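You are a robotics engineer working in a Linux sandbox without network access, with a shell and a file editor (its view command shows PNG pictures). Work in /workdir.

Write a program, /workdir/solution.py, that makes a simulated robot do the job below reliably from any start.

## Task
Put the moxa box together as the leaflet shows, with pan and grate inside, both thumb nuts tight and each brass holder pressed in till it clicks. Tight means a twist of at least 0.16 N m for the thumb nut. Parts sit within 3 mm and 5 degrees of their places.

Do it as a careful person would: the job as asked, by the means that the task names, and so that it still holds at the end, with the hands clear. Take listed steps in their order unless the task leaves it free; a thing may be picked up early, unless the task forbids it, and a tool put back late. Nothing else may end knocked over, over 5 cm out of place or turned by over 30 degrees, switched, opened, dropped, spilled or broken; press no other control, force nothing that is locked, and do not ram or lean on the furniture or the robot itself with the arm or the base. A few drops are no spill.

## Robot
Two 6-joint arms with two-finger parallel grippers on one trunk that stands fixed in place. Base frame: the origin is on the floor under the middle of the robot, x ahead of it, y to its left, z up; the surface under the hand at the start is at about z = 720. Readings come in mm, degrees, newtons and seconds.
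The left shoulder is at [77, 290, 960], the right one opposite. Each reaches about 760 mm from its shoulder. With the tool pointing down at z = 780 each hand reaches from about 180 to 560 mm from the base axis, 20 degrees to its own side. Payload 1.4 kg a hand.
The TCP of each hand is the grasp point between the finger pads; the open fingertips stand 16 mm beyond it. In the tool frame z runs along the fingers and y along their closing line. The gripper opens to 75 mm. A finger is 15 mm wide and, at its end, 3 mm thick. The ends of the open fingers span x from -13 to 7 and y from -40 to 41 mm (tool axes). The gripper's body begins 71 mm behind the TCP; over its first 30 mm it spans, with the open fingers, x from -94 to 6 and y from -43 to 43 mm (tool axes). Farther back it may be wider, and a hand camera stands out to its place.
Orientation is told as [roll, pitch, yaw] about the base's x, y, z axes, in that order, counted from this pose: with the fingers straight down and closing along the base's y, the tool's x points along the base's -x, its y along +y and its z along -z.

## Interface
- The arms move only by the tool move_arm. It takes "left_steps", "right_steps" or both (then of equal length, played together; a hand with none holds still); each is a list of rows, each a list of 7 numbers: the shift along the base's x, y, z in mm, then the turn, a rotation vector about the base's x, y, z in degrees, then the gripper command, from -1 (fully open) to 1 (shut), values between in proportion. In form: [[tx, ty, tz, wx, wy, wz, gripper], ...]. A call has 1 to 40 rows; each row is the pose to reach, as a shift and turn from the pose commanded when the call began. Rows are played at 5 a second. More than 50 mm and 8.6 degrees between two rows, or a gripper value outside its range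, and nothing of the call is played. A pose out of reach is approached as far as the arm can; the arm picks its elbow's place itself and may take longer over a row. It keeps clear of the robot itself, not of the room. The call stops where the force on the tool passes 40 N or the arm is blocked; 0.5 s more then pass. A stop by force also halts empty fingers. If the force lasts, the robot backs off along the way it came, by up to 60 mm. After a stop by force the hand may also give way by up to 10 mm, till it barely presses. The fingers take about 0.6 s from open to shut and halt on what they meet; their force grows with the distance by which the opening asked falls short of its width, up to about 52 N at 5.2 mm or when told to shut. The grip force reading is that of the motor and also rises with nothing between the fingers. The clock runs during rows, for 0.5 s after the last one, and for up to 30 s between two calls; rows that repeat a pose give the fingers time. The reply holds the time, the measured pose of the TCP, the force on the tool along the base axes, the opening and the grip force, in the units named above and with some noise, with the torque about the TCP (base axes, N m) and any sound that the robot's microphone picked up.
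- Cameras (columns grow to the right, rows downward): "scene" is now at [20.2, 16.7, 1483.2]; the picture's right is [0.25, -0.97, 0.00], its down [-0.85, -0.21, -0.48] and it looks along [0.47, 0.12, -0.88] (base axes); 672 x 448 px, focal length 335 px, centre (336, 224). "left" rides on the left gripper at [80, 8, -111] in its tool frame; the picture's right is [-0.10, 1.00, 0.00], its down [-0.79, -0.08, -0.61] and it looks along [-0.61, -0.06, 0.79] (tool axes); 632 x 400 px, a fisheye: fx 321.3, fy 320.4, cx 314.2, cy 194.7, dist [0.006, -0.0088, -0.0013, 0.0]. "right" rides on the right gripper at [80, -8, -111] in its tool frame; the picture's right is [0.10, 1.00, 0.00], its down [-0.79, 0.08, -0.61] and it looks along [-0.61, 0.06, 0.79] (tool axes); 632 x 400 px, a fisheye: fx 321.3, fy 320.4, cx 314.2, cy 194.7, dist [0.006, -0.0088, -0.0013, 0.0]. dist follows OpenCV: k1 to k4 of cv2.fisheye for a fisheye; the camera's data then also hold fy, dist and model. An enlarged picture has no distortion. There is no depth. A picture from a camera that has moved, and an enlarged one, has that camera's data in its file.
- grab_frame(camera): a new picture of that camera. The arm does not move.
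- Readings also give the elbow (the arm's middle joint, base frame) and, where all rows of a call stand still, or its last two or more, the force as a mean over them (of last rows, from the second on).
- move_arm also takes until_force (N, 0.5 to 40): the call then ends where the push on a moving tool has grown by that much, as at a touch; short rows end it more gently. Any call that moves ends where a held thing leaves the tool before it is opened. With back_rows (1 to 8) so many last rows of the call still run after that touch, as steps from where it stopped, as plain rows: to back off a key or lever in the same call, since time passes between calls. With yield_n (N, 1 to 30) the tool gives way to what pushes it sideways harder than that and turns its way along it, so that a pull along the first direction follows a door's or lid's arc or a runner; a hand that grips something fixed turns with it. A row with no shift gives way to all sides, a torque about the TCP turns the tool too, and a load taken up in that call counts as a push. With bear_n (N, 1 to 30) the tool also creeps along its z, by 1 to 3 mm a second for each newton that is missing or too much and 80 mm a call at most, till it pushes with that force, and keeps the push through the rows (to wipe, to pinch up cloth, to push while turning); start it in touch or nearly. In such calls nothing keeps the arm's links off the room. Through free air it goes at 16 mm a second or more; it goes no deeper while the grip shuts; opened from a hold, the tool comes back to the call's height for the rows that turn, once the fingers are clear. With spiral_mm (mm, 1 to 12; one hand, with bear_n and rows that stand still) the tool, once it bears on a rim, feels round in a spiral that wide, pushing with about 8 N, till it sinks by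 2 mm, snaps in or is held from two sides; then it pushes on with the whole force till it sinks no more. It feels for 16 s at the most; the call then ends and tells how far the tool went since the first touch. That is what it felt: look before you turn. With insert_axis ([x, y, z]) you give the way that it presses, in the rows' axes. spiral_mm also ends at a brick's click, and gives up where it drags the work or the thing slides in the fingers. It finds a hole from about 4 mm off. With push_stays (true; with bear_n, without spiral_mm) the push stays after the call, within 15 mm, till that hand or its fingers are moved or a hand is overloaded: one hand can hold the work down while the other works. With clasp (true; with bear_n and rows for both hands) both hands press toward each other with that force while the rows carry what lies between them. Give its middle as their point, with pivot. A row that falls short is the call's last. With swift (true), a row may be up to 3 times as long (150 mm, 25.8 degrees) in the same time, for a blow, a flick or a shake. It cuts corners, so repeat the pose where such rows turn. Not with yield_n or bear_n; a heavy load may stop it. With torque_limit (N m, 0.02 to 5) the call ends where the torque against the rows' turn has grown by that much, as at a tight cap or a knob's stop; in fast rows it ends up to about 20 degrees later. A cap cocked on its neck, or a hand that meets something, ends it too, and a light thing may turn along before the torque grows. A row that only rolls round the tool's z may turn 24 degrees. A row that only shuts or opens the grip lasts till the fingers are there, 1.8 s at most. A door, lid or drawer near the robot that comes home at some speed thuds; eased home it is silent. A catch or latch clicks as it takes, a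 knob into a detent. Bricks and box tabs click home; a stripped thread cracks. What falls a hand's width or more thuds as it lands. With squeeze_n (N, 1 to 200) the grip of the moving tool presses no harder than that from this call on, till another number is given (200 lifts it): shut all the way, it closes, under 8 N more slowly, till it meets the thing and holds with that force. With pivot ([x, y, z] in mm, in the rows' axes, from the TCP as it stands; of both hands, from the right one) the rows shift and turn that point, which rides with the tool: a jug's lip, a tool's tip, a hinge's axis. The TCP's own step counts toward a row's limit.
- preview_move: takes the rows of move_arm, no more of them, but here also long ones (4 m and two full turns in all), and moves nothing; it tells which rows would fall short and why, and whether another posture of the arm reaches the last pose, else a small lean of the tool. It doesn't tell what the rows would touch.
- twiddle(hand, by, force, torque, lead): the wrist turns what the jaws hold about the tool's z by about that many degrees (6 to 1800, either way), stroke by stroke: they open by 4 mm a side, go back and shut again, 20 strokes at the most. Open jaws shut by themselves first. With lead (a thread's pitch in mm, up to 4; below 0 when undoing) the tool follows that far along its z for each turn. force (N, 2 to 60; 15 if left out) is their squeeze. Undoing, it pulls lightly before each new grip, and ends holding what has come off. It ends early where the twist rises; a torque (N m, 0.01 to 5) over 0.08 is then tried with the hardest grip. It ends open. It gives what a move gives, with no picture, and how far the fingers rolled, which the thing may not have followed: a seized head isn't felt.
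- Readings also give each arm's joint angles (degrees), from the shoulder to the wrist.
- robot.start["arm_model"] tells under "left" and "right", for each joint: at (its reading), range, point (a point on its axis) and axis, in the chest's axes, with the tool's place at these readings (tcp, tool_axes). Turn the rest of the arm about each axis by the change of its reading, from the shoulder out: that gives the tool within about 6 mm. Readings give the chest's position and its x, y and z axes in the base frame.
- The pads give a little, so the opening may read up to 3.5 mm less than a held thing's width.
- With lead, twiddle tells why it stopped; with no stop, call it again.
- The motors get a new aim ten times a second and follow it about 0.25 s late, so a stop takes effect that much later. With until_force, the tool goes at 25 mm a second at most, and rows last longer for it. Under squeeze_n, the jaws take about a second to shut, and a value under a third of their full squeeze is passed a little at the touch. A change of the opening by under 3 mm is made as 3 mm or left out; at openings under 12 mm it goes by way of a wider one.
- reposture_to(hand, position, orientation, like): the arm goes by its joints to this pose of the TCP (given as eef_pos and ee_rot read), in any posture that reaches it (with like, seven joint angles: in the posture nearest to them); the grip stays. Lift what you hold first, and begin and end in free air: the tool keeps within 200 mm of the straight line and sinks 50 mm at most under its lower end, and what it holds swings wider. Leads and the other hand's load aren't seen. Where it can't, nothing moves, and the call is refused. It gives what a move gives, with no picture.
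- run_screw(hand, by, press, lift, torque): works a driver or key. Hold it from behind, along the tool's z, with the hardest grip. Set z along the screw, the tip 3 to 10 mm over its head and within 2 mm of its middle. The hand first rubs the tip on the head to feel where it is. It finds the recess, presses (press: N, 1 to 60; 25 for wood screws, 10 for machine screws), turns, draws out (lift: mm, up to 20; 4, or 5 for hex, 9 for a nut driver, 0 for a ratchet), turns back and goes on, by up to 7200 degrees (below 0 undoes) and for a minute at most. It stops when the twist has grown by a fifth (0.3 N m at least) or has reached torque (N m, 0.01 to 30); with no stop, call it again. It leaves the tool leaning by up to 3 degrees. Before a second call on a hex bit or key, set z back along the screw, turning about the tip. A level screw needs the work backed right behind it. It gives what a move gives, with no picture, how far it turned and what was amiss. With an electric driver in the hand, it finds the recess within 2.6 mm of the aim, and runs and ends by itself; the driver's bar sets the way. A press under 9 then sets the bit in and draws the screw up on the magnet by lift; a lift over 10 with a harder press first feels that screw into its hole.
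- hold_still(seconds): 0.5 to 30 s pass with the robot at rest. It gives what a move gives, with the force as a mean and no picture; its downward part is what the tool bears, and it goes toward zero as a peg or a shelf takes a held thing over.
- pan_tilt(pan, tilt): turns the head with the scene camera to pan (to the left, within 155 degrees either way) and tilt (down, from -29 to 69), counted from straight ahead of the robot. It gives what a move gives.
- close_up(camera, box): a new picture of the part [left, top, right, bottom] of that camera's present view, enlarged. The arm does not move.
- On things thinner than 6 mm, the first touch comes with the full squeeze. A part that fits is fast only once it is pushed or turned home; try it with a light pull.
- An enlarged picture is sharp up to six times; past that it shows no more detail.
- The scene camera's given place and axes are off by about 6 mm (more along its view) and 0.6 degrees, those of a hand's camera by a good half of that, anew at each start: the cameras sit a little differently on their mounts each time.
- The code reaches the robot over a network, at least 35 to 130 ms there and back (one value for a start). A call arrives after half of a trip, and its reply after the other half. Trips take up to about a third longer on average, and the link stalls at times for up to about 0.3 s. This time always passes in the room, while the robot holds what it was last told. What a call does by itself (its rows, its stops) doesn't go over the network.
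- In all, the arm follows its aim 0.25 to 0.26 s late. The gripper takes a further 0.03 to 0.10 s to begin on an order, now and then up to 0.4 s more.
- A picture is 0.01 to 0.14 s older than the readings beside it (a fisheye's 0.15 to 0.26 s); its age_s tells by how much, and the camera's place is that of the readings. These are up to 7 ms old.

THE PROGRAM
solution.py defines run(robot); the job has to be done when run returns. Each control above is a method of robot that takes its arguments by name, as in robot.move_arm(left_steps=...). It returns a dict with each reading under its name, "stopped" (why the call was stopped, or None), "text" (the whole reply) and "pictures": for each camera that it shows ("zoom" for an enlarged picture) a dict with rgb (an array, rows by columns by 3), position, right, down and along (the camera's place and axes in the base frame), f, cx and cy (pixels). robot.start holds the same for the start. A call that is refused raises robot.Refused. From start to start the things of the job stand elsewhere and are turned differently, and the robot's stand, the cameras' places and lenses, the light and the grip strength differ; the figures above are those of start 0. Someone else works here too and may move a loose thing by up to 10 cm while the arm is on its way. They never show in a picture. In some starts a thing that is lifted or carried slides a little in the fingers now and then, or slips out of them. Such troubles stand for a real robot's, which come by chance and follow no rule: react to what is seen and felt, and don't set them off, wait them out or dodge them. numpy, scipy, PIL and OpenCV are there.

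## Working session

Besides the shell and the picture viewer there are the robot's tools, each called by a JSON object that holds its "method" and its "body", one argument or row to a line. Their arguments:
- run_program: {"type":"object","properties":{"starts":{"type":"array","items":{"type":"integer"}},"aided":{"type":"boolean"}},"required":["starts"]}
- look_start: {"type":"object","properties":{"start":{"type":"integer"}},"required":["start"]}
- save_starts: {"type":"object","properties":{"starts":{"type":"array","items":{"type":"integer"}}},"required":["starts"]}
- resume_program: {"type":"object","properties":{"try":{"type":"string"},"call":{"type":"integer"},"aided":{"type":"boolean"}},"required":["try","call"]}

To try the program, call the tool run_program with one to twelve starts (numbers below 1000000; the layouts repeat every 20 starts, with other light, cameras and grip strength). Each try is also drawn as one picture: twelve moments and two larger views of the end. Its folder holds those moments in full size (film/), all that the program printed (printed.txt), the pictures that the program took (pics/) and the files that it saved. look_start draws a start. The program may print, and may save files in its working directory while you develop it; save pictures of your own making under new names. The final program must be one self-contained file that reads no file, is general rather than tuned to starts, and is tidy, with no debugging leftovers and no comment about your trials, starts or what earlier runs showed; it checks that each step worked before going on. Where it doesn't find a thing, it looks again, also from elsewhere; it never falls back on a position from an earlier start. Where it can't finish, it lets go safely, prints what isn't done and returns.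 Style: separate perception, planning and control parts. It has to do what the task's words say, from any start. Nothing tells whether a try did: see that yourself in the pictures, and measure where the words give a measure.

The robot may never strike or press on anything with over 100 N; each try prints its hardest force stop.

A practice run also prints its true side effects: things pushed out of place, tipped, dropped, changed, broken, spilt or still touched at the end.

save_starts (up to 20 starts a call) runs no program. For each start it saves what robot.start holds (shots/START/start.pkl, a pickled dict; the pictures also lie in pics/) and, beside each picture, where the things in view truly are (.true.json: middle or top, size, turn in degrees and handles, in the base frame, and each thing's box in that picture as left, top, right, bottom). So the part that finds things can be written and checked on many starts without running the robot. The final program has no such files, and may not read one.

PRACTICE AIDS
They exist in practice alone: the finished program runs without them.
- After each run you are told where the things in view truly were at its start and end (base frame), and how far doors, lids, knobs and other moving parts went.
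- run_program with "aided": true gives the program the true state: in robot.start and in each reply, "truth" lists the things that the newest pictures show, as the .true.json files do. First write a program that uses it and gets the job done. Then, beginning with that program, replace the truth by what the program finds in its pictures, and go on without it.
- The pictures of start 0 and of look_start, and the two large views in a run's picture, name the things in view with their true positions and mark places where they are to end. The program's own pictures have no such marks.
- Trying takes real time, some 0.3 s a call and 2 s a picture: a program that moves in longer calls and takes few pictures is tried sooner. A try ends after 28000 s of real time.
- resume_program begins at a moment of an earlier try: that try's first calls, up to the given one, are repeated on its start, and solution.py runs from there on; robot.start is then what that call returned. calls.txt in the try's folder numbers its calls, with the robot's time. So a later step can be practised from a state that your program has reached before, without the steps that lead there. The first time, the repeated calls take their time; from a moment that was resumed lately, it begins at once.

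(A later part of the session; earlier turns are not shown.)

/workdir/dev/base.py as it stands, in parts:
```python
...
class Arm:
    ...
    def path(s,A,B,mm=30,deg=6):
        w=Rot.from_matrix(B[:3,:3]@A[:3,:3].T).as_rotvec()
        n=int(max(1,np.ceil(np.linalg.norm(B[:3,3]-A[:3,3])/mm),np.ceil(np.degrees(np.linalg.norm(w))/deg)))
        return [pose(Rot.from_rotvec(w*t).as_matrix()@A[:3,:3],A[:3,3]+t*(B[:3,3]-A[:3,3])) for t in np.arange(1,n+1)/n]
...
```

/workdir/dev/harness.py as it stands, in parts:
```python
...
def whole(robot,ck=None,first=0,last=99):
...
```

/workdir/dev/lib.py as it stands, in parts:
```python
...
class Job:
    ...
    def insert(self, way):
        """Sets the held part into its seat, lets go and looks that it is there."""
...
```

```bash
cd /workdir; cat > solution.py <<'E'
import sys; sys.path.insert(0,'/workdir/dev'); import harness as H
def run(robot):
    H.whole(robot); print('-'*1400)
E
cat src/00_head.py src/10_geometry.py src/20_kit.py
```

```text
"""Puts the moxa box together: pan, grate, lid, two thumb nuts, four brass holders, four sticks.

Lengths are in mm, forces in N and angles in radians, unless a name or comment says degrees.
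The parts of this file, in order: geometry, the kit, perception, planning, control, the job.
"""
import contextlib
import functools
import itertools
from dataclasses import dataclass, replace

import cv2
import numpy as np
from scipy.optimize import linprog
from scipy.spatial.transform import Rotation


# ======================================================================================
# Geometry
# ======================================================================================

rad, deg, norm, inv = np.radians, np.degrees, np.linalg.norm, np.linalg.inv
UP = np.array([0.0, 0.0, 1.0])


def unit(v):
    return v / np.maximum(norm(v, axis=-1, keepdims=True), 1e-9)


def rot_x(a):
    c, s = np.cos(a), np.sin(a)
    return np.array([[1, 0, 0], [0, c, -s], [0, s, c]])


def rot_y(a):
    c, s = np.cos(a), np.sin(a)
    return np.array([[c, 0, s], [0, 1, 0], [-s, 0, c]])


def rot_z(a):
    c, s = np.cos(a), np.sin(a)
    return np.array([[c, -s, 0], [s, c, 0], [0, 0, 1]])


def rot_of(vector):
    return cv2.Rodrigues(np.asarray(vector, float))[0]


def rot_vector(R):
    return Rotation.from_matrix(R).as_rotvec()


def rot_between(a, b):
    """The smallest rotation that takes the direction a to the direction b."""
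    axis = np.cross(a, b)
    return rot_of(unit(axis) * np.arctan2(norm(axis), a @ b))


def angle_between(a, b):
    return np.arctan2(norm(np.cross(a, b)), a @ b)


def wrap(angle, period=2 * np.pi):
    return (angle + period / 2) % period - period / 2


def pose(R=None, at=(0, 0, 0)):
    T = np.eye(4)
    if R is not None:
        T[:3, :3] = R
    T[:3, 3] = at
    return T


def apply(T, points):
    return np.asarray(points, float) @ T[:3, :3].T + T[:3, 3]


def shifted(T, by):
    return pose(T[:3, :3], T[:3, 3] + by)


def turned(T, R, about):
    """The pose T turned by R about a point."""
    return pose(R @ T[:3, :3], about + R @ (T[:3, 3] - about))


def moved(T, step, about):
    """The pose T after a step: a shift, and a rotation vector about a point."""
    return shifted(turned(T, rot_of(step[3:]), about), step[:3])


def step_between(A, B, about):
    """The step about a point that takes the pose A to the pose B."""
    D = B @ inv(A)
    return np.r_[apply(D, about) - about, rot_vector(D[:3, :3])]


def heading(v):
    return np.arctan2(v[1], v[0])


def spread(length, spacing, least=1):
    """Fractions that lie evenly along a length."""
    n = max(least, int(length / spacing))
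    return (np.arange(n) + 0.5) / n


def line(a, b, spacing):
    """Points along a straight edge, and its direction at each."""
    t = spread(norm(b - a), spacing)[:, None]
    return a + t * (b - a), np.tile(unit(b - a), (len(t), 1))


def stacked(groups):
    """Joins tuples of arrays, column by column."""
    return [np.concatenate(column) for column in zip(*groups)]


class Rect:
    """A rectangular outline in a plane."""

    def __init__(self, size_x, size_y, x=0.0, y=0.0):
        self.half = np.array([size_x, size_y]) / 2
        self.centre = np.array([x, y], float)
        self.reach = norm(self.half)

    def distance(self, xy):
        d = np.abs(xy - self.centre) - self.half
        return norm(np.maximum(d, 0), axis=-1) + np.minimum(d.max(-1), 0)

    def normal(self, xy):
        p = xy - self.centre
        return np.sign(p) * np.eye(2)[(np.abs(p) - self.half).argmax(-1)]

    def span(self, origin, rays):
        """Where rays enter and leave the outline."""
        a = (self.centre - self.half - origin) / rays
        b = (self.centre + self.half - origin) / rays
        return np.minimum(a, b).max(-1), np.maximum(a, b).min(-1)

    def uprights(self, eye):
        """Where a solid with this outline shows upright edges."""
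        return self.centre + self.half * np.array([[1, 1], [-1, 1], [-1, -1], [1, -1]])

    def rim(self, spacing):
        """Points along the outline, and its direction at each."""
        corners = self.uprights(None)
        return stacked(line(a, b, spacing) for a, b in zip(corners, np.roll(corners, -1, 0)))


class Disc:
    """A round outline in a plane."""

    def __init__(self, diameter, x=0.0, y=0.0):
        self.reach = diameter / 2
        self.centre = np.array([x, y], float)

    def distance(self, xy):
        return norm(xy - self.centre, axis=-1) - self.reach

    def normal(self, xy):
        return unit(xy - self.centre)

    def span(self, origin, rays):
        p = origin - self.centre
        a, b = (rays * rays).sum(-1), rays @ p
        square = b * b - a * (p @ p - self.reach ** 2)
        root = np.sqrt(np.maximum(square, 0))
        return np.where(square > 0, (-b - root) / a, np.inf), np.where(square > 0, (-b + root) / a, -np.inf)

    def uprights(self, eye):
        to_eye = eye - self.centre
        if norm(to_eye) <= self.reach:
            return np.zeros((0, 2))
        a = heading(to_eye) + np.array([-1, 1]) * np.arccos(self.reach / norm(to_eye))
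        return self.centre + self.reach * np.c_[np.cos(a), np.sin(a)]

    def rim(self, spacing):
        a = 2 * np.pi * spread(2 * np.pi * self.reach, spacing, least=10)
        return self.centre + self.reach * np.c_[np.cos(a), np.sin(a)], np.c_[-np.sin(a), np.cos(a)]


def raised(xy, z):
    return np.c_[xy, np.broadcast_to(z, len(xy))]


def slab_distance(side, z, low, high):
    """The distance from an upright solid, given the distance from its outline."""
    end = np.maximum(low - z, z - high)
    return np.hypot(np.maximum(side, 0), np.maximum(end, 0)) + np.minimum(np.maximum(side, end), 0)


@dataclass(eq=False)
class Prism:
    """An outline drawn up from low to high, with holes right through it."""
    outline: object
    low: float
    high: float
    finish: tuple
    holes: tuple = ()
    sharp: bool = True          # whether its edges are exact enough to measure by

    def distance(self, points):
        side = self.outline.distance(points[..., :2])
        for hole in self.holes:
            side = np.maximum(side, -hole.distance(points[..., :2]))
        return slab_distance(side, points[..., 2], self.low, self.high)

    def hit(self, origin, rays):
        """How far each ray goes till it meets the solid, and the normal and finish there."""
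        a, b = (self.low - origin[2]) / rays[:, 2], (self.high - origin[2]) / rays[:, 2]
        enter, leave = self.outline.span(origin[:2], rays[:, :2])
        near, far = np.maximum(np.minimum(a, b), enter), np.minimum(np.maximum(a, b), leave)
        met = np.flatnonzero((near < far) & (near > 0))
        depth, normals = np.full(len(rays), np.inf), np.zeros((len(rays), 3))
        if len(met):
            rays, near, far, side = rays[met], near[met], far[met], near[met] == enter[met]
            facing = np.outer(-np.sign(rays[:, 2]) * ~side, UP)
            facing[side, :2] = self.outline.normal(origin[:2] + near[side, None] * rays[side, :2])
            for hole in self.holes:
                enter, leave = hole.span(origin[:2], rays[:, :2])
                inside = (enter <= near) & (near <= leave)
                near = np.where(inside, leave, near)
                facing[inside] = raised(-hole.normal(origin[:2] + near[inside, None] * rays[inside, :2]), 0)
            depth[met], normals[met] = np.where(near < far, near, np.inf), facing
        return depth, normals, np.broadcast_to(self.finish, (len(depth), 4))

    def edges(self, eye, spacing):
        """Points on all edges that may show from the eye, and the edge's direction at each."""
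        for outline in (self.outline, *self.holes):
            xy, direction = outline.rim(spacing)
            yield raised(xy, self.low), raised(direction, 0)
            yield raised(xy, self.high), raised(direction, 0)
            for corner in outline.uprights(eye[:2]):
                yield line(np.r_[corner, self.low], np.r_[corner, self.high], spacing)

    def skin(self, spacing):
        xy = self.outline.rim(spacing)[0]
        return np.vstack([raised(xy, self.low), raised(xy, self.high)])


class Lathe:
    """A turned solid. Its profile lists (radius, z, finish up to the next point): out, up and back in."""
    sharp = True

    def __init__(self, profile, x=0.0, y=0.0):
        self.corners = np.array([p[:2] for p in profile], float)
        self.finishes = np.array([p[2] for p in profile[:-1]], float)
        self.starts, self.runs = self.corners[:-1], np.diff(self.corners, axis=0)
        self.normals = unit(self.runs[:, ::-1] * [1, -1])
        self.levels = (self.normals * self.starts).sum(1)
        self.low, self.high = self.corners[:, 1].min(), self.corners[:, 1].max()
        self.outline = Disc(2 * self.corners[:, 0].max(), x, y)
        self.origin = np.array([x, y, 0.0])
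        self.drums = [(max(a[0], b[0]), a[1], b[1]) for a, b in zip(self.corners, self.corners[1:]) if b[1] > a[1]]

    def distance(self, points):
        """The distance from the solid with its bore filled."""
        r = norm(points[..., :2] - self.origin[:2], axis=-1)
        return np.min([slab_distance(r - radius, points[..., 2], *ends) for radius, *ends in self.drums], axis=0)

    def hit(self, origin, rays):
        o, (nr, nz) = origin - self.origin, self.normals.T
        rest, climb = self.levels - nz * o[2], nz * rays[:, 2:]
        a = nr ** 2 * (rays[:, :2] ** 2).sum(1, keepdims=True) - climb ** 2
        b = nr ** 2 * (rays[:, :2] @ o[:2])[:, None] + climb * rest
        root = np.sqrt(np.maximum(b * b - a * (nr ** 2 * (o[:2] @ o[:2]) - rest ** 2), 0))
        t = np.stack([-b - root, -b + root], 1) / a[:, None]
        x, y, z = (o[k] + t * rays[:, k, None, None] for k in range(3))
        dr, dz = np.hypot(x, y) - self.starts[:, 0], z - self.starts[:, 1]
        share = (dr * self.runs[:, 0] + dz * self.runs[:, 1]) / (self.runs ** 2).sum(1)
        t = np.where((np.abs(dr * nr + dz * nz) < 1e-3) & (np.abs(share - 0.5) <= 0.5) & (t > 0), t, np.inf).min(1)
        depth, face = t.min(1), t.argmin(1)
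        outward = unit(o[:2] + np.minimum(depth, 1e4)[:, None] * rays[:, :2])
        return depth, np.c_[outward * nr[face, None], nz[face]], self.finishes[face]

    def edges(self, eye, spacing):
        for r, z in self.corners[self.corners[:, 0] > 0]:
            xy, direction = Disc(2 * r).rim(spacing)
            yield self.origin + raised(xy, z), raised(direction, 0)
        eye = eye - self.origin
        for start, run, (nr, nz), level in zip(self.starts, self.runs, self.normals, self.levels):
            if abs(level - nz * eye[2]) < nr * norm(eye[:2]):
                for a in heading(eye) + np.array([-1, 1]) * np.arccos((level - nz * eye[2]) / nr / norm(eye[:2])):
                    yield line(*(self.origin + rot_z(a) @ [r, 0, z] for r, z in (start, start + run)), spacing)

    def skin(self, spacing):
        return self.origin + np.vstack([raised(Disc(2 * r).rim(spacing)[0], z) for r, low, high in self.drums
                                        for z in np.linspace(low, high, 2 + int((high - low) / spacing))])


class Shape:
    """A rigid thing made of solids; its z is up and its origin under its middle."""

    def __init__(self, name, *solids):
        self.name, self.solids = name, solids
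        low, self.height = min(s.low for s in solids), max(s.high for s in solids)
        self.middle = UP * (low + self.height) / 2
        self.radius = max(norm(s.outline.centre) + s.outline.reach for s in solids)
        self.reach = np.hypot(self.radius, (self.height - low) / 2)
        self.round = all(isinstance(s, Lathe) for s in solids)
        self.skin = np.vstack([s.skin(max(6.0, self.radius / 12)) for s in solids])


@dataclass(eq=False)
class Body:
    """A shape at a pose."""
    shape: Shape
    pose: np.ndarray

    @property
    def middle(self):
        return apply(self.pose, self.shape.middle)

    @property
    def axis(self):
        return self.pose[:3, 2]

    @property
    def tilt(self):
        return angle_between(self.axis, UP)

    @property
    def skin(self):
        return apply(self.pose, self.shape.skin)

    @property
    def flipped(self):
        """The body turned end over end."""
        return self.at(self.pose @ pose(rot_y(np.pi), UP * self.shape.height))

    def at(self, T):
        return Body(self.shape, T)

    def distance(self, points):
        local = (points - self.pose[:3, 3]) @ self.pose[:3, :3]
        return np.min([s.distance(local) for s in self.shape.solids], axis=0)


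def cast(bodies, eye, rays, favoured=0):
    """What unit rays from the eye meet: depth, shaded finish and the body's index (-1: nothing).

    The first few bodies may be favoured: they still show where they have sunk a little into the rest.
    """
    depth, look, index = np.full(len(rays), np.inf), np.zeros((len(rays), 4)), np.full(len(rays), -1)
    for i, body in enumerate(bodies):
        to_middle = body.middle - eye
        near = np.flatnonzero(to_middle @ to_middle - (rays @ to_middle) ** 2 < body.shape.reach ** 2)
        if not len(near):
            continue
        R = body.pose[:3, :3]
        origin, local = (eye - body.pose[:3, 3]) @ R, rays[near] @ R + 1e-12
        for solid in body.shape.solids:
            t, normals, finishes = solid.hit(origin, local)
            t = t + 3.0 * (0 < favoured <= i)
            first = t < depth[near]
            k = near[first]
            depth[k], index[k], look[k] = t[first], i, finishes[first]
            look[k, :3] *= 0.62 + 0.38 * np.maximum(normals[first] @ R[2], -0.5)[:, None]
    return depth, look, index


# ======================================================================================
# The kit: what each thing looks like, and where it belongs
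# ======================================================================================

# A finish is red, green, blue and gloss; a glossy face may look brighter or darker than its colour.
WOOD, BEECH, WALNUT = (240, 190, 108, 0), (232, 186, 132, 0), (115, 68, 48, 0)
GREEN, WHITE, BLACK, FLUTED = (148, 163, 135, 0), (232, 227, 216, 0), (60, 57, 57, 0), (34, 33, 33, 0)
PAPER, BAND, HERB = (255, 250, 228, 0), (50, 115, 70, 0), (160, 148, 95, 0)
STEEL, BRASS = (205, 201, 192, 0.7), (200, 146, 30, 0.45)

HOLES = [(33, -40), (33, 40), (-33, 40), (-33, -40)]        # for the holders, from the box's middle; far ones first
STUDS = [(0, -79), (0, 79)]
NUT_TRAVEL, PITCH = 6.0, 1.0                                # from where a nut's thread takes, down to the lid


def peg(diameter, low, high, finish, x=0.0, y=0.0):
    return Lathe([(diameter / 2, low, finish), (diameter / 2, high, finish), (0, high, None)], x, y)


def plain(finish, *profile):
    return Lathe([(r, z, finish) for r, z in profile])


BOOTH = Shape("booth", Prism(Rect(1400, 1290), -30, 0, WHITE, sharp=False),
              Prism(Rect(20, 1290, 450, 0), -30, 900, WHITE, sharp=False),
              *[Prism(Rect(1400, 20, 0, y), -30, 900, WHITE, sharp=False) for y in (-650, 650)])
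BOARD = Shape("board", Prism(Rect(320, 860), 0, 14, GREEN))
CLEATS = Shape("cleats", *[Prism(Rect(10, 144, x, 0), 0, 8, BEECH) for x in (-69.5, 69.5)],
               *[Prism(Rect(92, 10, 0, y), 0, 8, BEECH) for y in (-95.5, 95.5)])
STAND = Shape("stand", Prism(Disc(37), 0, 18, BEECH, (Disc(21),)))
BOX = Shape("box", Prism(Rect(128, 180), 0, 8, WOOD, (Rect(76, 104),)),
            Prism(Rect(128, 180), 8, 28, WOOD, (Rect(92, 120),)),
            Prism(Rect(128, 180), 28, 60, WOOD, (Rect(108, 136),)),
            *[peg(6, 60, 82, STEEL, *xy) for xy in STUDS])
PAN = Shape("pan", Prism(Rect(90, 118), 0, 4, STEEL, (Rect(80, 108),)), Prism(Rect(80, 108), 0, 2, STEEL),
            peg(16, 2, 18, STEEL))
GRATE = Shape("grate", Prism(Rect(106, 134), 0, 4, BLACK), peg(16, 4, 18, BLACK))
LID = Shape("lid", Prism(Rect(128, 180), 0, 10, WOOD, (*[Disc(25.5, *xy) for xy in HOLES],
                                                       *[Disc(8, *xy) for xy in STUDS])), peg(22, 10, 36, WALNUT))
NUT = Shape("thumb nut", Lathe([(0, 0, BLACK), (12.4, 0, FLUTED), (12.4, 15.7, FLUTED), (10.5, 18, BLACK),
                                (0, 18, None)]))
HOLDER = Shape("brass holder", plain(BRASS, (9.5, 0), (10.5, 0), (12, 2), (12, 18), (15.5, 18), (15.5, 31),
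                                     (14.5, 32), (11.5, 32), (9.5, 27), (9.5, 0)))
STICK = Shape("moxa stick", Lathe([(0, 0, HERB), (8, 0, HERB), (9.15, 1.3, PAPER), (9.15, 15.3, BAND),
                                   (9.15, 20.5, PAPER), (9.15, 69.5, BAND), (9.15, 74.7, PAPER), (9.15, 88.7, HERB),
                                   (8, 90, HERB), (0, 90, None)]))

PLATES = (PAN, GRATE, LID)
COUNTS = {PAN: 1, GRATE: 1, LID: 1, NUT: 2, HOLDER: 4, STICK: 4}
WEIGHTS = {PAN: 0.5, GRATE: 0.9, LID: 1.5, NUT: 0.1, HOLDER: 0.7, STICK: 0.1}
SURE, CONFIRMED = 0.65, 2.0     # how well a part was seen: clearly from afar, and from close by


@dataclass(eq=False)
class Seat:
    """The place of one part: on the box, or on the part that fills another seat."""
    shape: Shape
    place: tuple
    depth: float                # how far over its place the part is when it first meets the seat
    host: "Seat" = None
    part: Body = None
    fast: bool = False          # whether a nut is tight, or a holder has clicked
    turned: float = 0.0         # how far a nut has been run down

    @property
    def done(self):
        return bool(self.part) and (self.fast or self.shape not in (NUT, HOLDER))

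    @property
    def proud(self):
        """How far over its place the part is while it is only set in."""
        rest = {NUT: NUT_TRAVEL - PITCH * self.turned / (2 * np.pi), HOLDER: 1.0}.get(self.shape, 0.0)
        return 0.0 if self.fast else max(rest, 0.0)

    @property
    def hover(self):
        """How far above its place the part is held for a look at both."""
        return self.depth + (42 if self.shape is PAN else 14)


class Scene:
    """The work board with what is fixed to it, the parts that are seated, and those that lie about."""

    def __init__(self, board_pose):
        self.pose = board_pose
        self.booth = Body(BOOTH, board_pose)
        self.board = Body(BOARD, board_pose)
        self.box = Body(BOX, board_pose @ pose(at=(80, 0, 14)))
        self.stands = [Body(STAND, board_pose @ pose(at=(-10, -205 - 63 * i, 14))) for i in range(4)]
        self.fixtures = [self.board, Body(CLEATS, self.box.pose), self.box, *self.stands]
        self.loose = {}             # each part, and how well it was seen
        self.phantoms = []          # what passed for a part from afar, but not from close by
        lid = Seat(LID, (0, 0, 60), 22)
        holders = [Seat(HOLDER, (*xy, -8), 18, lid) for xy in HOLES]
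        self.seats = [Seat(PAN, (0, 0, 8), 20), Seat(GRATE, (0, 0, 28), 32), lid,
                      *[Seat(NUT, (*xy, 70), 12) for xy in STUDS], *holders,
                      *[Seat(STICK, (0, 0, 5), 27, holder) for holder in holders]]

    @property
    def seated(self):
        return [seat.part for seat in self.seats if seat.part]

    def bodies(self, *but):
        return [b for b in (self.booth, *self.fixtures, *self.seated, *self.loose) if b not in but]

    def host(self, seat):
        return seat.host.part if seat.host else self.box

    def goal(self, seat, over=0.0):
        return Body(seat.shape, self.host(seat).pose @ pose(at=np.add(seat.place, UP * over)))

    def sits_in(self, seat, body):
        """Whether a body is where a part that was set into a seat would be."""
        goal = self.goal(seat, seat.proud)
        off = body.middle - goal.middle
        askew = body.shape in PLATES and abs(body.pose[:3, 0] @ goal.pose[:3, 1]) > np.sin(rad(5))
        upright = abs(body.axis[2]) if body.shape is STICK else body.axis[2]
        return norm(off[:2]) < 5 and abs(off[2]) < 3.5 and upright > np.cos(rad(5)) and not askew

    def put(self, seat, seen=None):
        """Notes a part as being in a seat. A lid has some play there, so it stays where it was seen."""
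        seat.part = self.goal(seat, seat.proud)
        if seen and seat.shape is LID:
            seat.part = seen.at(pose(rot_z(heading(seen.pose[:, 0])), (*seen.pose[:2, 3], seat.part.pose[2, 3])))

    def adopt(self, seat):
        """Lets a loose part that was clearly seen in an empty seat fill it; returns whether there was one."""
        for body in self.surely_loose(seat.shape):
            if self.sits_in(seat, body):
                del self.loose[body]
                self.put(seat, body)
                return True
        return False

    def surely_loose(self, shape):
        return {body for body, match in self.loose.items() if body.shape is shape and match > SURE}

    def forget_doubtful(self):
        self.loose = {body: match for body, match in self.loose.items() if match > SURE}

    def dismiss(self, body):
        """Takes a loose part for a mistake."""
        del self.loose[body]
        self.phantoms.append(body)

    def start_afresh(self, shape):
        """Takes the loose parts of a kind for mistakes; where none is left, the earlier ones get another chance."""
        parts = [body for body in self.loose if body.shape is shape]
        self.phantoms = [body for body in self.phantoms if parts or body.shape is not shape]
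        for body in parts:
            self.dismiss(body)

    def all_found(self, shape):
        """Whether all parts of a kind are seated or were clearly seen."""
        return not self.missing(shape) and all(m > SURE for body, m in self.loose.items() if body.shape is shape)

    def missing(self, shape):
        return COUNTS[shape] - sum(body.shape is shape for body in self.bodies())

    def stand_of(self, body):
        """The stand that a stick is in, or None."""
        return next((stand for stand in self.stands if body.distance(stand.middle) < 0), None)

    def deceptions(self, body):
        """How often a part like this one has wrongly seemed to be at its place."""
        return sum(other.shape is body.shape and norm(other.middle - body.middle) < 15 for other in self.phantoms)

    def note(self, body, match):
        """Adds a loose part, unless all of its kind are known, or its place is taken or has deceived before."""
        if self.missing(body.shape) and self.has_room(body) and self.deceptions(body) < (3 if match > SURE else 1):
            self.loose[body] = match
        return body in self.loose

    def has_room(self, body, *but):
        return all(other.distance(body.middle) > 2 and np.mean(other.distance(body.skin) < -3) < 0.25
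                   for other in self.bodies(*but))

    def heights(self, points, *but):
        """The height of the topmost surface under or over each point."""
        eye = points.mean(0) + 1e5 * UP
        rays = unit(points - eye)
        return np.maximum(eye[2] + cast(self.bodies(*but), eye, rays)[0] * rays[:, 2], self.pose[2, 3])
```

{"method": "run_program", "body": {
  "starts": [301,305,302,320,334,338],
  "aided": true
}}

```text
start 301: the program ran to its end; ended at 1356 s after 628 calls; force stops 0; side effects: none; picture: runs/046_start301/film.png
truly, at the start (base frame, mm): ash pan middle [388.0, 340.0, 743.0], turned -90.0 degrees; ember grate middle [393.0, 500.0, 743.0], turned -90.0 degrees; moxa box lid middle [543.0, 400.0, 752.0], turned -90.0 degrees; moxa stick middle [478.0, -55.0, 779.0], turned -90.0 degrees; moxa stick middle [478.0, -118.0, 779.0], turned -90.0 degrees; moxa stick middle [478.0, -181.0, 779.0], turned -90.0 degrees; moxa stick middle [478.0, -244.0, 779.0], turned -90.0 degrees; thumb nut middle [309.0, 262.0, 729.0], turned -103.0 degrees; thumb nut middle [440.0, 154.0, 743.0], turned 19.0 degrees; brass holder middle [297.0, 36.0, 734.0], turned -64.0 degrees; brass holder middle [575.0, 27.0, 750.0], turned -11.0 degrees; brass holder middle [575.0, -164.0, 750.0], turned -95.0 degrees; brass holder middle [343.0, -309.0, 734.0], turned 145.0 degrees; moxa box work board middle [488.0, 150.0, 736.0], turned -90.0 degrees; moxa box middle [568.0, 150.0, 775.0], turned -90.0 degrees
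truly, at the end (base frame, mm): moxa box lid middle [567.0, 150.0, 812.0], turned -90.0 degrees; moxa stick middle [600.0, 110.0, 835.0], turned -59.0 degrees; moxa stick middle [600.0, 190.0, 835.0], turned -57.0 degrees; moxa stick middle [534.0, 190.0, 835.0], turned -59.0 degrees; moxa stick middle [534.0, 111.0, 835.0], turned -60.0 degrees; thumb nut middle [567.0, 70.0, 813.0], turned 166.0 degrees; thumb nut middle [567.0, 228.0, 813.0], turned 28.0 degrees; brass holder middle [534.0, 190.0, 802.0], turned -156.0 degrees; brass holder middle [600.0, 110.0, 802.0], turned -47.0 degrees; brass holder middle [600.0, 190.0, 802.0], turned -99.0 degrees; brass holder middle [534.0, 110.0, 802.0], turned -109.0 degrees
-90.0/-90.0
[610 t1320] settle [-0.6 -0.3 -0.8] [ 0.1  0.1 -0.1] lag [ 0.2  0.3 -0.1 -0.2 -0.2 -0.3]
[615 t1333] pose True rest [0.5 0.2 0.6] [-0.09 -0.01  0.13]
[615 t1333] held moxa stick OK m0.79 n88 moved [1.  0.8 0.4] [ 0.6 -0.8 -0.1] err[ 1.4 -0.5  0.3] tilt 1.2/1 yaw -56.6/-58.0
[615 t1333] held moxa stick OK m0.79 n88 moved [ 0.  0. -0.] [-0.  0. -0.] err[ 1.4 -0.5  0.3] tilt 1.2/1 yaw -56.6/-58.0
[617 t1340] settle [-0.   0.4  0.1] [-0.2 -0.3  0.3] lag [ 0.1  0.5 -0.4  0.1 -0.  -0.2]
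[620 t1345] lower short 1.7 [-1.3 -1.8]
[624 t1350] pose True rest [ 0.7 -0.2  0.3] [-0.06  0.01  0.09]
[625 t1350] seated moxa stick OK m0.88 n181 moved [ 0.3  0.5 -0.6] [-0.2  0.3 -0. ] err[ 1.4 -0.6  0.4] tilt 0.3/0 yaw -90.0/-60.0
[626 t1356] FILLED moxa stick
[626 t1356] CHECKPOINT 12
[628 t1356] still True moxa stick [610. 110. 836.] 0.91
[628 t1356] still True moxa stick [611. 190. 836.] 0.93
[628 t1356] still True moxa stick [545. 191. 836.] 0.92
[628 t1356] still True moxa stick [544. 111. 836.] 0.88
[628 t1356] LAST LOOK True
[628 t1356] RESULT [1, 1, 1, 1, 1, 1, 1, 1, 1, 1, 1, 1, 1]
--------------------------------------------------------------------------------------------------------------------------------------------------------------------------------------------------------------------------------------------------------------------------------------------------------------------------------------------------------------------------------------------------------------------------------------------------------------------------------------------------------------------------------------------------------------------------------------------------------------------------------------------------------------------------------------------------------------------------------------------------------------------------------------------------------------------------------------------------------------------------------------------------------------------------------------------------------------------------------------------------------------------------------------------------------------------------------------------------------------------------------------------------------------------------------------------------------------------------------------------------------------------------------------------------------------------------------------------------------------------------------------------------------------------------------------------------------

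start 305: the program ran to its end; ended at 1216 s after 600 calls; force stops 0; side effects: none; picture: runs/046_start305/film.png
truly, at the start (base frame, mm): ash pan middle [388.0, 340.0, 743.0], turned -90.0 degrees; ember grate middle [393.0, 500.0, 743.0], turned -90.0 degrees; moxa box lid middle [543.0, 400.0, 752.0], turned -90.0 degrees; moxa stick middle [478.0, -55.0, 779.0], turned -90.0 degrees; moxa stick middle [478.0, -118.0, 779.0], turned -90.0 degrees; moxa stick middle [478.0, -181.0, 779.0], turned -90.0 degrees; moxa stick middle [478.0, -244.0, 779.0], turned -90.0 degrees; thumb nut middle [358.0, 112.0, 743.0], turned 59.0 degrees; thumb nut middle [307.0, 172.0, 729.0], turned 169.0 degrees; brass holder middle [534.0, -2.0, 750.0], turned -143.0 degrees; brass holder middle [413.0, -185.0, 750.0], turned 102.0 degrees; brass holder middle [292.0, -103.0, 736.0], turned -165.0 degrees; brass holder middle [300.0, -281.0, 736.0], turned -2.0 degrees; moxa box work board middle [488.0, 150.0, 736.0], turned -90.0 degrees; moxa box middle [568.0, 150.0, 775.0], turned -90.0 degrees
truly, at the end (base frame, mm): moxa box lid middle [567.0, 151.0, 812.0], turned -90.0 degrees; moxa stick middle [601.0, 110.0, 835.0], turned -61.0 degrees; moxa stick middle [601.0, 190.0, 835.0], turned -67.0 degrees; moxa stick middle [535.0, 190.0, 835.0], turned -51.0 degrees; moxa stick middle [534.0, 111.0, 835.0], turned -55.0 degrees; thumb nut middle [568.0, 229.0, 813.0], turned 61.0 degrees; thumb nut middle [567.0, 71.0, 813.0], turned 74.0 degrees; brass holder middle [600.0, 191.0, 802.0], turned -128.0 degrees; brass holder middle [534.0, 191.0, 802.0], turned 141.0 degrees; brass holder middle [600.0, 111.0, 802.0], turned -112.0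 degrees; brass holder middle [534.0, 111.0, 802.0], turned 39.0 degrees
90.0
[583 t1183] settle [-0.6  0.6 -0.7] [-0.2 -0.1 -0.1] lag [ 0.1  0.3  0.1 -0.2 -0.2 -0.1]
[588 t1196] pose True rest [ 0.1 -0.7  0. ] [0.08 0.06 0.18]
[588 t1196] held moxa stick OK m0.84 n86 moved [ 0.1 -0.   2.5] [ 1.1 -1.   0. ] err[ 0.3 -1.1  1.4] tilt 1.4/1 yaw -54.7/-55.0
[588 t1196] held moxa stick OK m0.84 n86 moved [-0.1 -0.1  0. ] [ 0.1 -0.   0. ] err[ 0.3 -1.2  1.4] tilt 1.5/1 yaw -54.7/-55.0
[589 t1200] settle [-0.1 -0.4  0.8] [ 0.   0.  -0.1] lag [ 0.1  0.3  0.1 -0.2 -0.2 -0.1]
[592 t1205] lower short -0.9 [-1.2 -0.9]
[596 t1210] pose True rest [-0.5 -0.4 -0.5] [0.02 0.14 0.3 ]
[597 t1210] seated moxa stick OK m0.90 n173 moved [-0.9 -0.2 -2. ] [-0.4  0.4 -0. ] err[ 0.1 -1.  -1. ] tilt 0.6/0 yaw -90.0/-55.0
[598 t1216] FILLED moxa stick
[598 t1216] CHECKPOINT 12
[600 t1216] still True moxa stick [598. 115. 836.] 0.89
[600 t1216] still True moxa stick [599. 195. 836.] 0.91
[600 t1216] still True moxa stick [533. 195. 836.] 0.88
[600 t1216] still True moxa stick [532. 115. 836.] 0.83
[600 t1216] LAST LOOK True
[600 t1216] RESULT [1, 1, 1, 1, 1, 1, 1, 1, 1, 1, 1, 1, 1]
----------------------------------------------------------------------------------------------------------------------------------------------------------------------------------------------------------------------------------------------------------------------------------------------------------------------------------------------------------------------------------------------------------------------------------------------------------------------------------------------------------------------------------------------------------------------------------------------------------------------------------------------------------------------------------------------------------------------------------------------------------------------------------------------------------------------------------------------------------------------------------------------------------------------------------------------------------------------------------------------------------------------------------------------------------------------------------------------------------------------------------------------------------------------------------------------------------------------------------------------------------------------------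----------------------------------------------------------------------------------------------------------------------------------------------------------------------------

start 302: the program ran to its end; ended at 1771 s after 908 calls; force stops 0; side effects: none; picture: runs/046_start302/film.png
truly, at the start (base frame, mm): ash pan middle [388.0, 390.0, 743.0], turned -90.0 degrees; ember grate middle [393.0, 550.0, 743.0], turned -90.0 degrees; moxa box lid middle [543.0, 450.0, 752.0], turned -90.0 degrees; moxa stick middle [478.0, -5.0, 779.0], turned -90.0 degrees; moxa stick middle [478.0, -68.0, 779.0], turned -90.0 degrees; moxa stick middle [478.0, -131.0, 779.0], turned -90.0 degrees; moxa stick middle [478.0, -194.0, 779.0], turned -90.0 degrees; thumb nut middle [365.0, 227.0, 743.0], turned 37.0 degrees; thumb nut middle [314.0, 210.0, 734.0], turned 30.0 degrees; brass holder middle [333.0, 46.0, 750.0], turned 117.0 degrees; brass holder middle [473.0, 39.0, 750.0], turned -29.0 degrees; brass holder middle [308.0, 128.0, 736.0], turned 8.0 degrees; brass holder middle [301.0, -229.0, 736.0], turned -21.0 degrees; moxa box work board middle [488.0, 200.0, 736.0], turned -90.0 degrees; moxa box middle [568.0, 200.0, 775.0], turned -90.0 degrees
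truly, at the end (base frame, mm): moxa box lid middle [568.0, 201.0, 812.0], turned -91.0 degrees; moxa stick middle [601.0, 161.0, 835.0], turned -67.0 degrees; moxa stick middle [602.0, 241.0, 835.0], turned -58.0 degrees; moxa stick middle [536.0, 242.0, 835.0], turned -61.0 degrees; moxa stick middle [535.0, 162.0, 835.0], turned -59.0 degrees; thumb nut middle [567.0, 121.0, 813.0], turned 6.0 degrees; thumb nut middle [568.0, 279.0, 813.0], turned -80.0 degrees; brass holder middle [601.0, 161.0, 802.0], turned 142.0 degrees; brass holder middle [602.0, 241.0, 802.0], turned 38.0 degrees; brass holder middle [535.0, 162.0, 802.0], turned 41.0 degrees; brass holder middle [536.0, 242.0, 802.0], turned 56.0 degrees
0
[889 t1734] settle [0.2 0.4 0.4] [-0.1  0.1  0.3] lag [ 0.1  0.3  0.1 -0.2 -0.2 -0.1]
[895 t1748] pose True rest [-0.2 -1.2  0. ] [ 0.15 -0.17 -0.05]
[895 t1748] held moxa stick OK m0.72 n70 moved [-0.7  0.3  2.2] [-0.2 -1.2  0. ] err[-2.  -0.8 -0. ] tilt 1.6/1 yaw -57.5/-58.0
[895 t1748] held moxa stick OK m0.72 n70 moved [-0.2  0.1  0.1] [-0.  -0.2 -0. ] err[-2.2 -0.8  0.1] tilt 1.8/1 yaw -57.5/-58.0
[897 t1755] settle [-0.3 -0.4 -0. ] [-0.1  0.2  0.3] lag [ 0.1  0.3  0.2 -0.4 -0.3 -0. ]
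[900 t1760] lower short -1.4 [-1.3  0. ]
[904 t1766] pose True rest [-0.3 -1.3 -0.2] [ 0.12 -0.18 -0.07]
[905 t1766] seated moxa stick OK m0.77 n156 moved [-0.6  0.7 -1.7] [ 0.4  0.4 -0. ] err[-0.7 -1.5 -0.7] tilt 0.5/0 yaw -90.0/-59.0
[906 t1770] FILLED moxa stick
[906 t1770] CHECKPOINT 12
[908 t1770] still True moxa stick [590. 151. 836.] 0.92
[908 t1770] still True moxa stick [590. 231. 836.] 0.89
[908 t1770] still True moxa stick [524. 230. 836.] 0.85
[908 t1770] still True moxa stick [524. 150. 836.] 0.91
[908 t1770] LAST LOOK True
[908 t1770] RESULT [1, 1, 1, 1, 1, 1, 1, 1, 1, 1, 1, 1, 1]
--------------------------------------------------------------------------------------------------------------------------------------------------------------------------------------------------------------------------------------------------------------------------------------------------------------------------------------------------------------------------------------------------------------------------------------------------------------------------------------------------------------------------------------------------------------------------------------------------------------------------------------------------------------------------------------------------------------------------------------------------------------------------------------------------------------------------------------------------------------------------------------------------------------------------------------------------------------------------------------------------------------------------------------------------------------------------------------------------------------------------------------------------------------------------------------------------------------------------------------------------------------------------------------------------------------------------------------------------------------------------------------------------------------------------------------------------------

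start 320: the program ran to its end; ended at 1391 s after 647 calls; force stops 0; side effects: none; picture: runs/046_start320/film.png
truly, at the start (base frame, mm): ash pan middle [388.0, 340.0, 743.0], turned -90.0 degrees; ember grate middle [393.0, 500.0, 743.0], turned -90.0 degrees; moxa box lid middle [543.0, 400.0, 752.0], turned -90.0 degrees; moxa stick middle [478.0, -55.0, 779.0], turned -90.0 degrees; moxa stick middle [478.0, -118.0, 779.0], turned -90.0 degrees; moxa stick middle [478.0, -181.0, 779.0], turned -90.0 degrees; moxa stick middle [478.0, -244.0, 779.0], turned -90.0 degrees; thumb nut middle [419.0, 130.0, 743.0], turned -149.0 degrees; thumb nut middle [319.0, 183.0, 732.0], turned 91.0 degrees; brass holder middle [591.0, -44.0, 750.0], turned -35.0 degrees; brass holder middle [458.0, 60.0, 750.0], turned -62.0 degrees; brass holder middle [299.0, -14.0, 734.0], turned -72.0 degrees; brass holder middle [358.0, -338.0, 736.0], turned 113.0 degrees; moxa box work board middle [488.0, 150.0, 736.0], turned -90.0 degrees; moxa box middle [568.0, 150.0, 775.0], turned -90.0 degrees
truly, at the end (base frame, mm): moxa box lid middle [567.0, 152.0, 812.0], turned -90.0 degrees; moxa stick middle [600.0, 112.0, 835.0], turned -58.0 degrees; moxa stick middle [600.0, 191.0, 835.0], turned -59.0 degrees; moxa stick middle [534.0, 191.0, 835.0], turned -57.0 degrees; moxa stick middle [534.0, 111.0, 835.0], turned -60.0 degrees; thumb nut middle [567.0, 71.0, 813.0], turned 175.0 degrees; thumb nut middle [568.0, 229.0, 813.0], turned -38.0 degrees; brass holder middle [600.0, 192.0, 802.0], turned -23.0 degrees; brass holder middle [600.0, 112.0, 802.0], turned -37.0 degrees; brass holder middle [534.0, 192.0, 802.0], turned 100.0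 degrees; brass holder middle [534.0, 112.0, 802.0], turned 79.0 degrees
[628 t1352] settle [ 0.1  0.7 -1.3] [ 0.1 -0.1  0.1] lag [ 0.   0.2  0.6 -0.3  0.  -0.1]
[633 t1365] pose True rest [-0.  -0.1  0.7] [-0.07  0.    0.12]
[633 t1365] held moxa stick OK m0.81 n82 moved [ 0.2 -0.2  2.1] [ 0.6 -0.7 -0.1] err[ 1.4 -1.8  0.9] tilt 1.0/1 yaw -60.0/-60.0
[633 t1365] held moxa stick OK m0.81 n88 moved [-0.3 -0.4  0.2] [ 0.4 -0.4  0. ] err[ 1.1 -2.2  1.1] tilt 1.5/1 yaw -60.0/-60.0
[636 t1375] settle [ 0.4  0.3 -0.1] [ 0.1  0.1 -0.2] lag [ 0.2  0.1  0.7 -0.3  0.  -0.2]
[639 t1381] lower short -0.7 [ 0.5 -1.8]
[643 t1386] pose True rest [ 0.4 -0.6  0.8] [-0.03  0.01  0.05]
[644 t1386] seated moxa stick OK m0.88 n171 moved [ 0.   0.  -0.8] [-0.3  0.4 -0. ] err[ 1.1 -0.6  0.2] tilt 0.5/0 yaw -90.0/-60.0
[645 t1391] FILLED moxa stick
[645 t1391] CHECKPOINT 12
[647 t1391] still True moxa stick [607. 131. 836.] 0.9
[647 t1391] still True moxa stick [607. 211. 836.] 0.89
[647 t1391] still True moxa stick [541. 211. 836.] 0.92
[647 t1391] still True moxa stick [541. 131. 836.] 0.87
[647 t1391] LAST LOOK True
[647 t1391] RESULT [1, 1, 1, 1, 1, 1, 1, 1, 1, 1, 1, 1, 1]
----------------------------------------------------------------------------------------------------------------------------------------------------------------------------------------------------------------------------------------------------------------------------------------------------------------------------------------------------------------------------------------------------------------------------------------------------------------------------------------------------------------------------------------------------------------------------------------------------------------------------------------------------------------------------------------------------------------------------------------------------------------------------------------------------------------------------------------------------------------------------------------------------------------------------------------------------------------------------------------------------------------------------------------------------------------------------------------------------------------------------------------------------------------------------------------------------------------------------------------------------------------------------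----------------------------------------------------------------------------------------------------------------------------------------------------------------------------

start 334: the program ran to its end; ended at 1192 s after 560 calls; force stops 0; side effects: none; picture: runs/046_start334/film.png
truly, at the start (base frame, mm): ash pan middle [310.0, 265.0, 740.0], turned 173.0 degrees; ember grate middle [393.0, 550.0, 743.0], turned -90.0 degrees; moxa box lid middle [543.0, 450.0, 752.0], turned -90.0 degrees; moxa stick middle [478.0, -5.0, 779.0], turned -90.0 degrees; moxa stick middle [478.0, -68.0, 779.0], turned -90.0 degrees; moxa stick middle [478.0, -131.0, 779.0], turned -90.0 degrees; moxa stick middle [478.0, -194.0, 779.0], turned -90.0 degrees; thumb nut middle [426.0, 221.0, 743.0], turned -100.0 degrees; thumb nut middle [379.0, 163.0, 743.0], turned -69.0 degrees; brass holder middle [411.0, -138.0, 750.0], turned -97.0 degrees; brass holder middle [417.0, 52.0, 750.0], turned -120.0 degrees; brass holder middle [382.0, -59.0, 750.0], turned -149.0 degrees; brass holder middle [289.0, -190.0, 736.0], turned -174.0 degrees; moxa box work board middle [488.0, 200.0, 736.0], turned -90.0 degrees; moxa box middle [568.0, 200.0, 775.0], turned -90.0 degrees
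truly, at the end (base frame, mm): moxa box lid middle [568.0, 202.0, 812.0], turned -90.0 degrees; moxa stick middle [602.0, 162.0, 835.0], turned -67.0 degrees; moxa stick middle [602.0, 242.0, 835.0], turned -53.0 degrees; moxa stick middle [536.0, 241.0, 835.0], turned -63.0 degrees; moxa stick middle [535.0, 161.0, 835.0], turned -54.0 degrees; thumb nut middle [568.0, 279.0, 813.0], turned -106.0 degrees; thumb nut middle [568.0, 121.0, 813.0], turned -93.0 degrees; brass holder middle [535.0, 162.0, 802.0], turned -55.0 degrees; brass holder middle [601.0, 162.0, 802.0], turned -99.0 degrees; brass holder middle [601.0, 242.0, 802.0], turned -96.0 degrees; brass holder middle [535.0, 242.0, 802.0], turned -121.0 degrees
0
[541 t1154] settle [ 0.8 -0.2  0.8] [ 0.1 -0.1 -0.2] lag [ 0.1  0.3  0.1 -0.2 -0.2 -0.1]
[546 t1166] pose True rest [-0.4 -2.  -0.2] [ 0.08 -0.18 -0.19]
[546 t1166] held moxa stick OK m0.69 n71 moved [-0.9  0.4  3.4] [-0.7 -1.9 -0.2] err[-1.7 -1.1  0.5] tilt 2.4/1 yaw -52.0/-54.0
[546 t1166] held moxa stick OK m0.69 n70 moved [-0.3  0.1  0.1] [-0.1 -0.3 -0. ] err[-2.1 -1.   0.7] tilt 2.7/1 yaw -52.0/-54.0
[549 t1176] settle [0.1 1.  0.1] [-0.1 -0.1  0. ] lag [ 0.3  0.3  0.2 -0.2 -0.3 -0.2]
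[552 t1182] lower short -1.4 [-1.1 -0.9]
[556 t1187] pose True rest [-0.3 -1.5 -0.7] [ 0.16 -0.17 -0.02]
[557 t1187] seated moxa stick OK m0.80 n155 moved [-0.8 -0.1 -2.3] [ 0.9  0.  -0. ] err[-0.5 -1.2 -1.3] tilt 0.9/1 yaw -90.0/-54.0
[558 t1192] FILLED moxa stick
[558 t1192] CHECKPOINT 12
[560 t1192] still True moxa stick [600. 160. 836.] 0.88
[560 t1192] still True moxa stick [600. 240. 836.] 0.89
[560 t1192] still True moxa stick [534. 240. 836.] 0.83
[560 t1192] still True moxa stick [534. 160. 836.] 0.87
[560 t1192] LAST LOOK True
[560 t1192] RESULT [1, 1, 1, 1, 1, 1, 1, 1, 1, 1, 1, 1, 1]
--------------------------------------------------------------------------------------------------------------------------------------------------------------------------------------------------------------------------------------------------------------------------------------------------------------------------------------------------------------------------------------------------------------------------------------------------------------------------------------------------------------------------------------------------------------------------------------------------------------------------------------------------------------------------------------------------------------------------------------------------------------------------------------------------------------------------------------------------------------------------------------------------------------------------------------------------------------------------------------------------------------------------------------------------------------------------------------------------------------------------------------------------------------------------------------------------------------------------------------------------------------------------------------------------------------------------------------------------------------------------------------------------------------------------------------------------------

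start 338: the program ran to its end; ended at 1482 s after 708 calls; force stops 1, the hardest at 40 N; side effects: none; picture: runs/046_start338/film.png
truly, at the start (base frame, mm): ash pan middle [388.0, 340.0, 743.0], turned -90.0 degrees; ember grate middle [393.0, 500.0, 743.0], turned -90.0 degrees; moxa box lid middle [543.0, 400.0, 752.0], turned -90.0 degrees; moxa stick middle [478.0, -55.0, 779.0], turned -90.0 degrees; moxa stick middle [478.0, -118.0, 779.0], turned -90.0 degrees; moxa stick middle [478.0, -181.0, 779.0], turned -90.0 degrees; moxa stick middle [478.0, -244.0, 779.0], turned -90.0 degrees; thumb nut middle [337.0, 117.0, 743.0], turned -73.0 degrees; thumb nut middle [400.0, 194.0, 743.0], turned 66.0 degrees; brass holder middle [244.0, -72.0, 734.0], turned -114.0 degrees; brass holder middle [265.0, -238.0, 736.0], turned -15.0 degrees; brass holder middle [557.0, -140.0, 750.0], turned 13.0 degrees; brass holder middle [349.0, -337.0, 736.0], turned 60.0 degrees; moxa box work board middle [488.0, 150.0, 736.0], turned -90.0 degrees; moxa box middle [568.0, 150.0, 775.0], turned -90.0 degrees
truly, at the end (base frame, mm): moxa box lid middle [568.0, 150.0, 812.0], turned -90.0 degrees; moxa stick middle [602.0, 110.0, 835.0], turned -60.0 degrees; moxa stick middle [601.0, 190.0, 835.0], turned -64.0 degrees; moxa stick middle [536.0, 190.0, 835.0], turned -57.0 degrees; moxa stick middle [536.0, 110.0, 835.0], turned -120.0 degrees; thumb nut middle [568.0, 71.0, 813.0], turned -88.0 degrees; thumb nut middle [568.0, 229.0, 813.0], turned 46.0 degrees; brass holder middle [601.0, 190.0, 802.0], turned -56.0 degrees; brass holder middle [535.0, 190.0, 802.0], turned -87.0 degrees; brass holder middle [602.0, 110.0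, 802.0], turned -15.0 degrees; brass holder middle [536.0, 110.0, 802.0], turned 141.0 degrees
0
[689 t1439] settle [-0.5 -0.3  1. ] [-0.   0.   0.1] lag [ 0.1  0.3  0.1 -0.2 -0.2 -0.1]
[694 t1457] pose True rest [-0.1  0.1  0.2] [ 0.08 -0.24  0.16]
[694 t1457] held moxa stick OK m0.62 n78 moved [-1.7  0.2  0.2] [-0.3 -0.   0.3] err[-0.5 -0.6  0.3] tilt 0.5/0 yaw -104.0/-120.0
[694 t1457] held moxa stick OK m0.62 n78 moved [-0. -0. -0.] [ 0. -0.  0.] err[-0.5 -0.6  0.3] tilt 0.5/0 yaw -104.0/-120.0
[697 t1467] settle [-0.9 -0.2 -1.2] [-0.1  0.   0.1] lag [-0.1  0.2  0.2 -0.3  0.2 -0.3]
[700 t1472] lower short -2.1 [-1.5  0.2]
[704 t1477] pose True rest [ 0.  -0.   0.7] [ 0.16 -0.17  0.02]
[705 t1477] seated moxa stick OK m0.77 n123 moved [ 0.3  0.1 -0.7] [ 0.  -0.6 -0. ] err[-0.5  0.3  0.3] tilt 0.6/0 yaw -90.0/-120.0
[706 t1482] FILLED moxa stick
[706 t1482] CHECKPOINT 12
[708 t1482] still True moxa stick [580. 108. 836.] 0.9
[708 t1482] still True moxa stick [580. 188. 836.] 0.88
[708 t1482] still True moxa stick [514. 188. 836.] 0.9
[708 t1482] still True moxa stick [514. 108. 836.] 0.91
[708 t1482] LAST LOOK True
[708 t1482] RESULT [1, 1, 1, 1, 1, 1, 1, 1, 1, 1, 1, 1, 1]
-----------------------------------------------------------------------------------------------------------------------------------------------------------------------------------------------------------------------------------------------------------------------------------------------------------------------------------------------------------------------------------------------------------------------------------------------------------------------------------------------------------------------------------------------------------------------------------------------------------------------------------------------------------------------------------------------------------------------------------------------------------------------------------------------------------------------------------------------------------------------------------------------------------------------------------------------------------------------------------------------------------------------------------------------------------------------------------------------------------------------------------------------------------------------------------------------------------------------------------------------------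---------------------------------------------------------------------------------------------------------------------------------------------------------------------------------------------------
```

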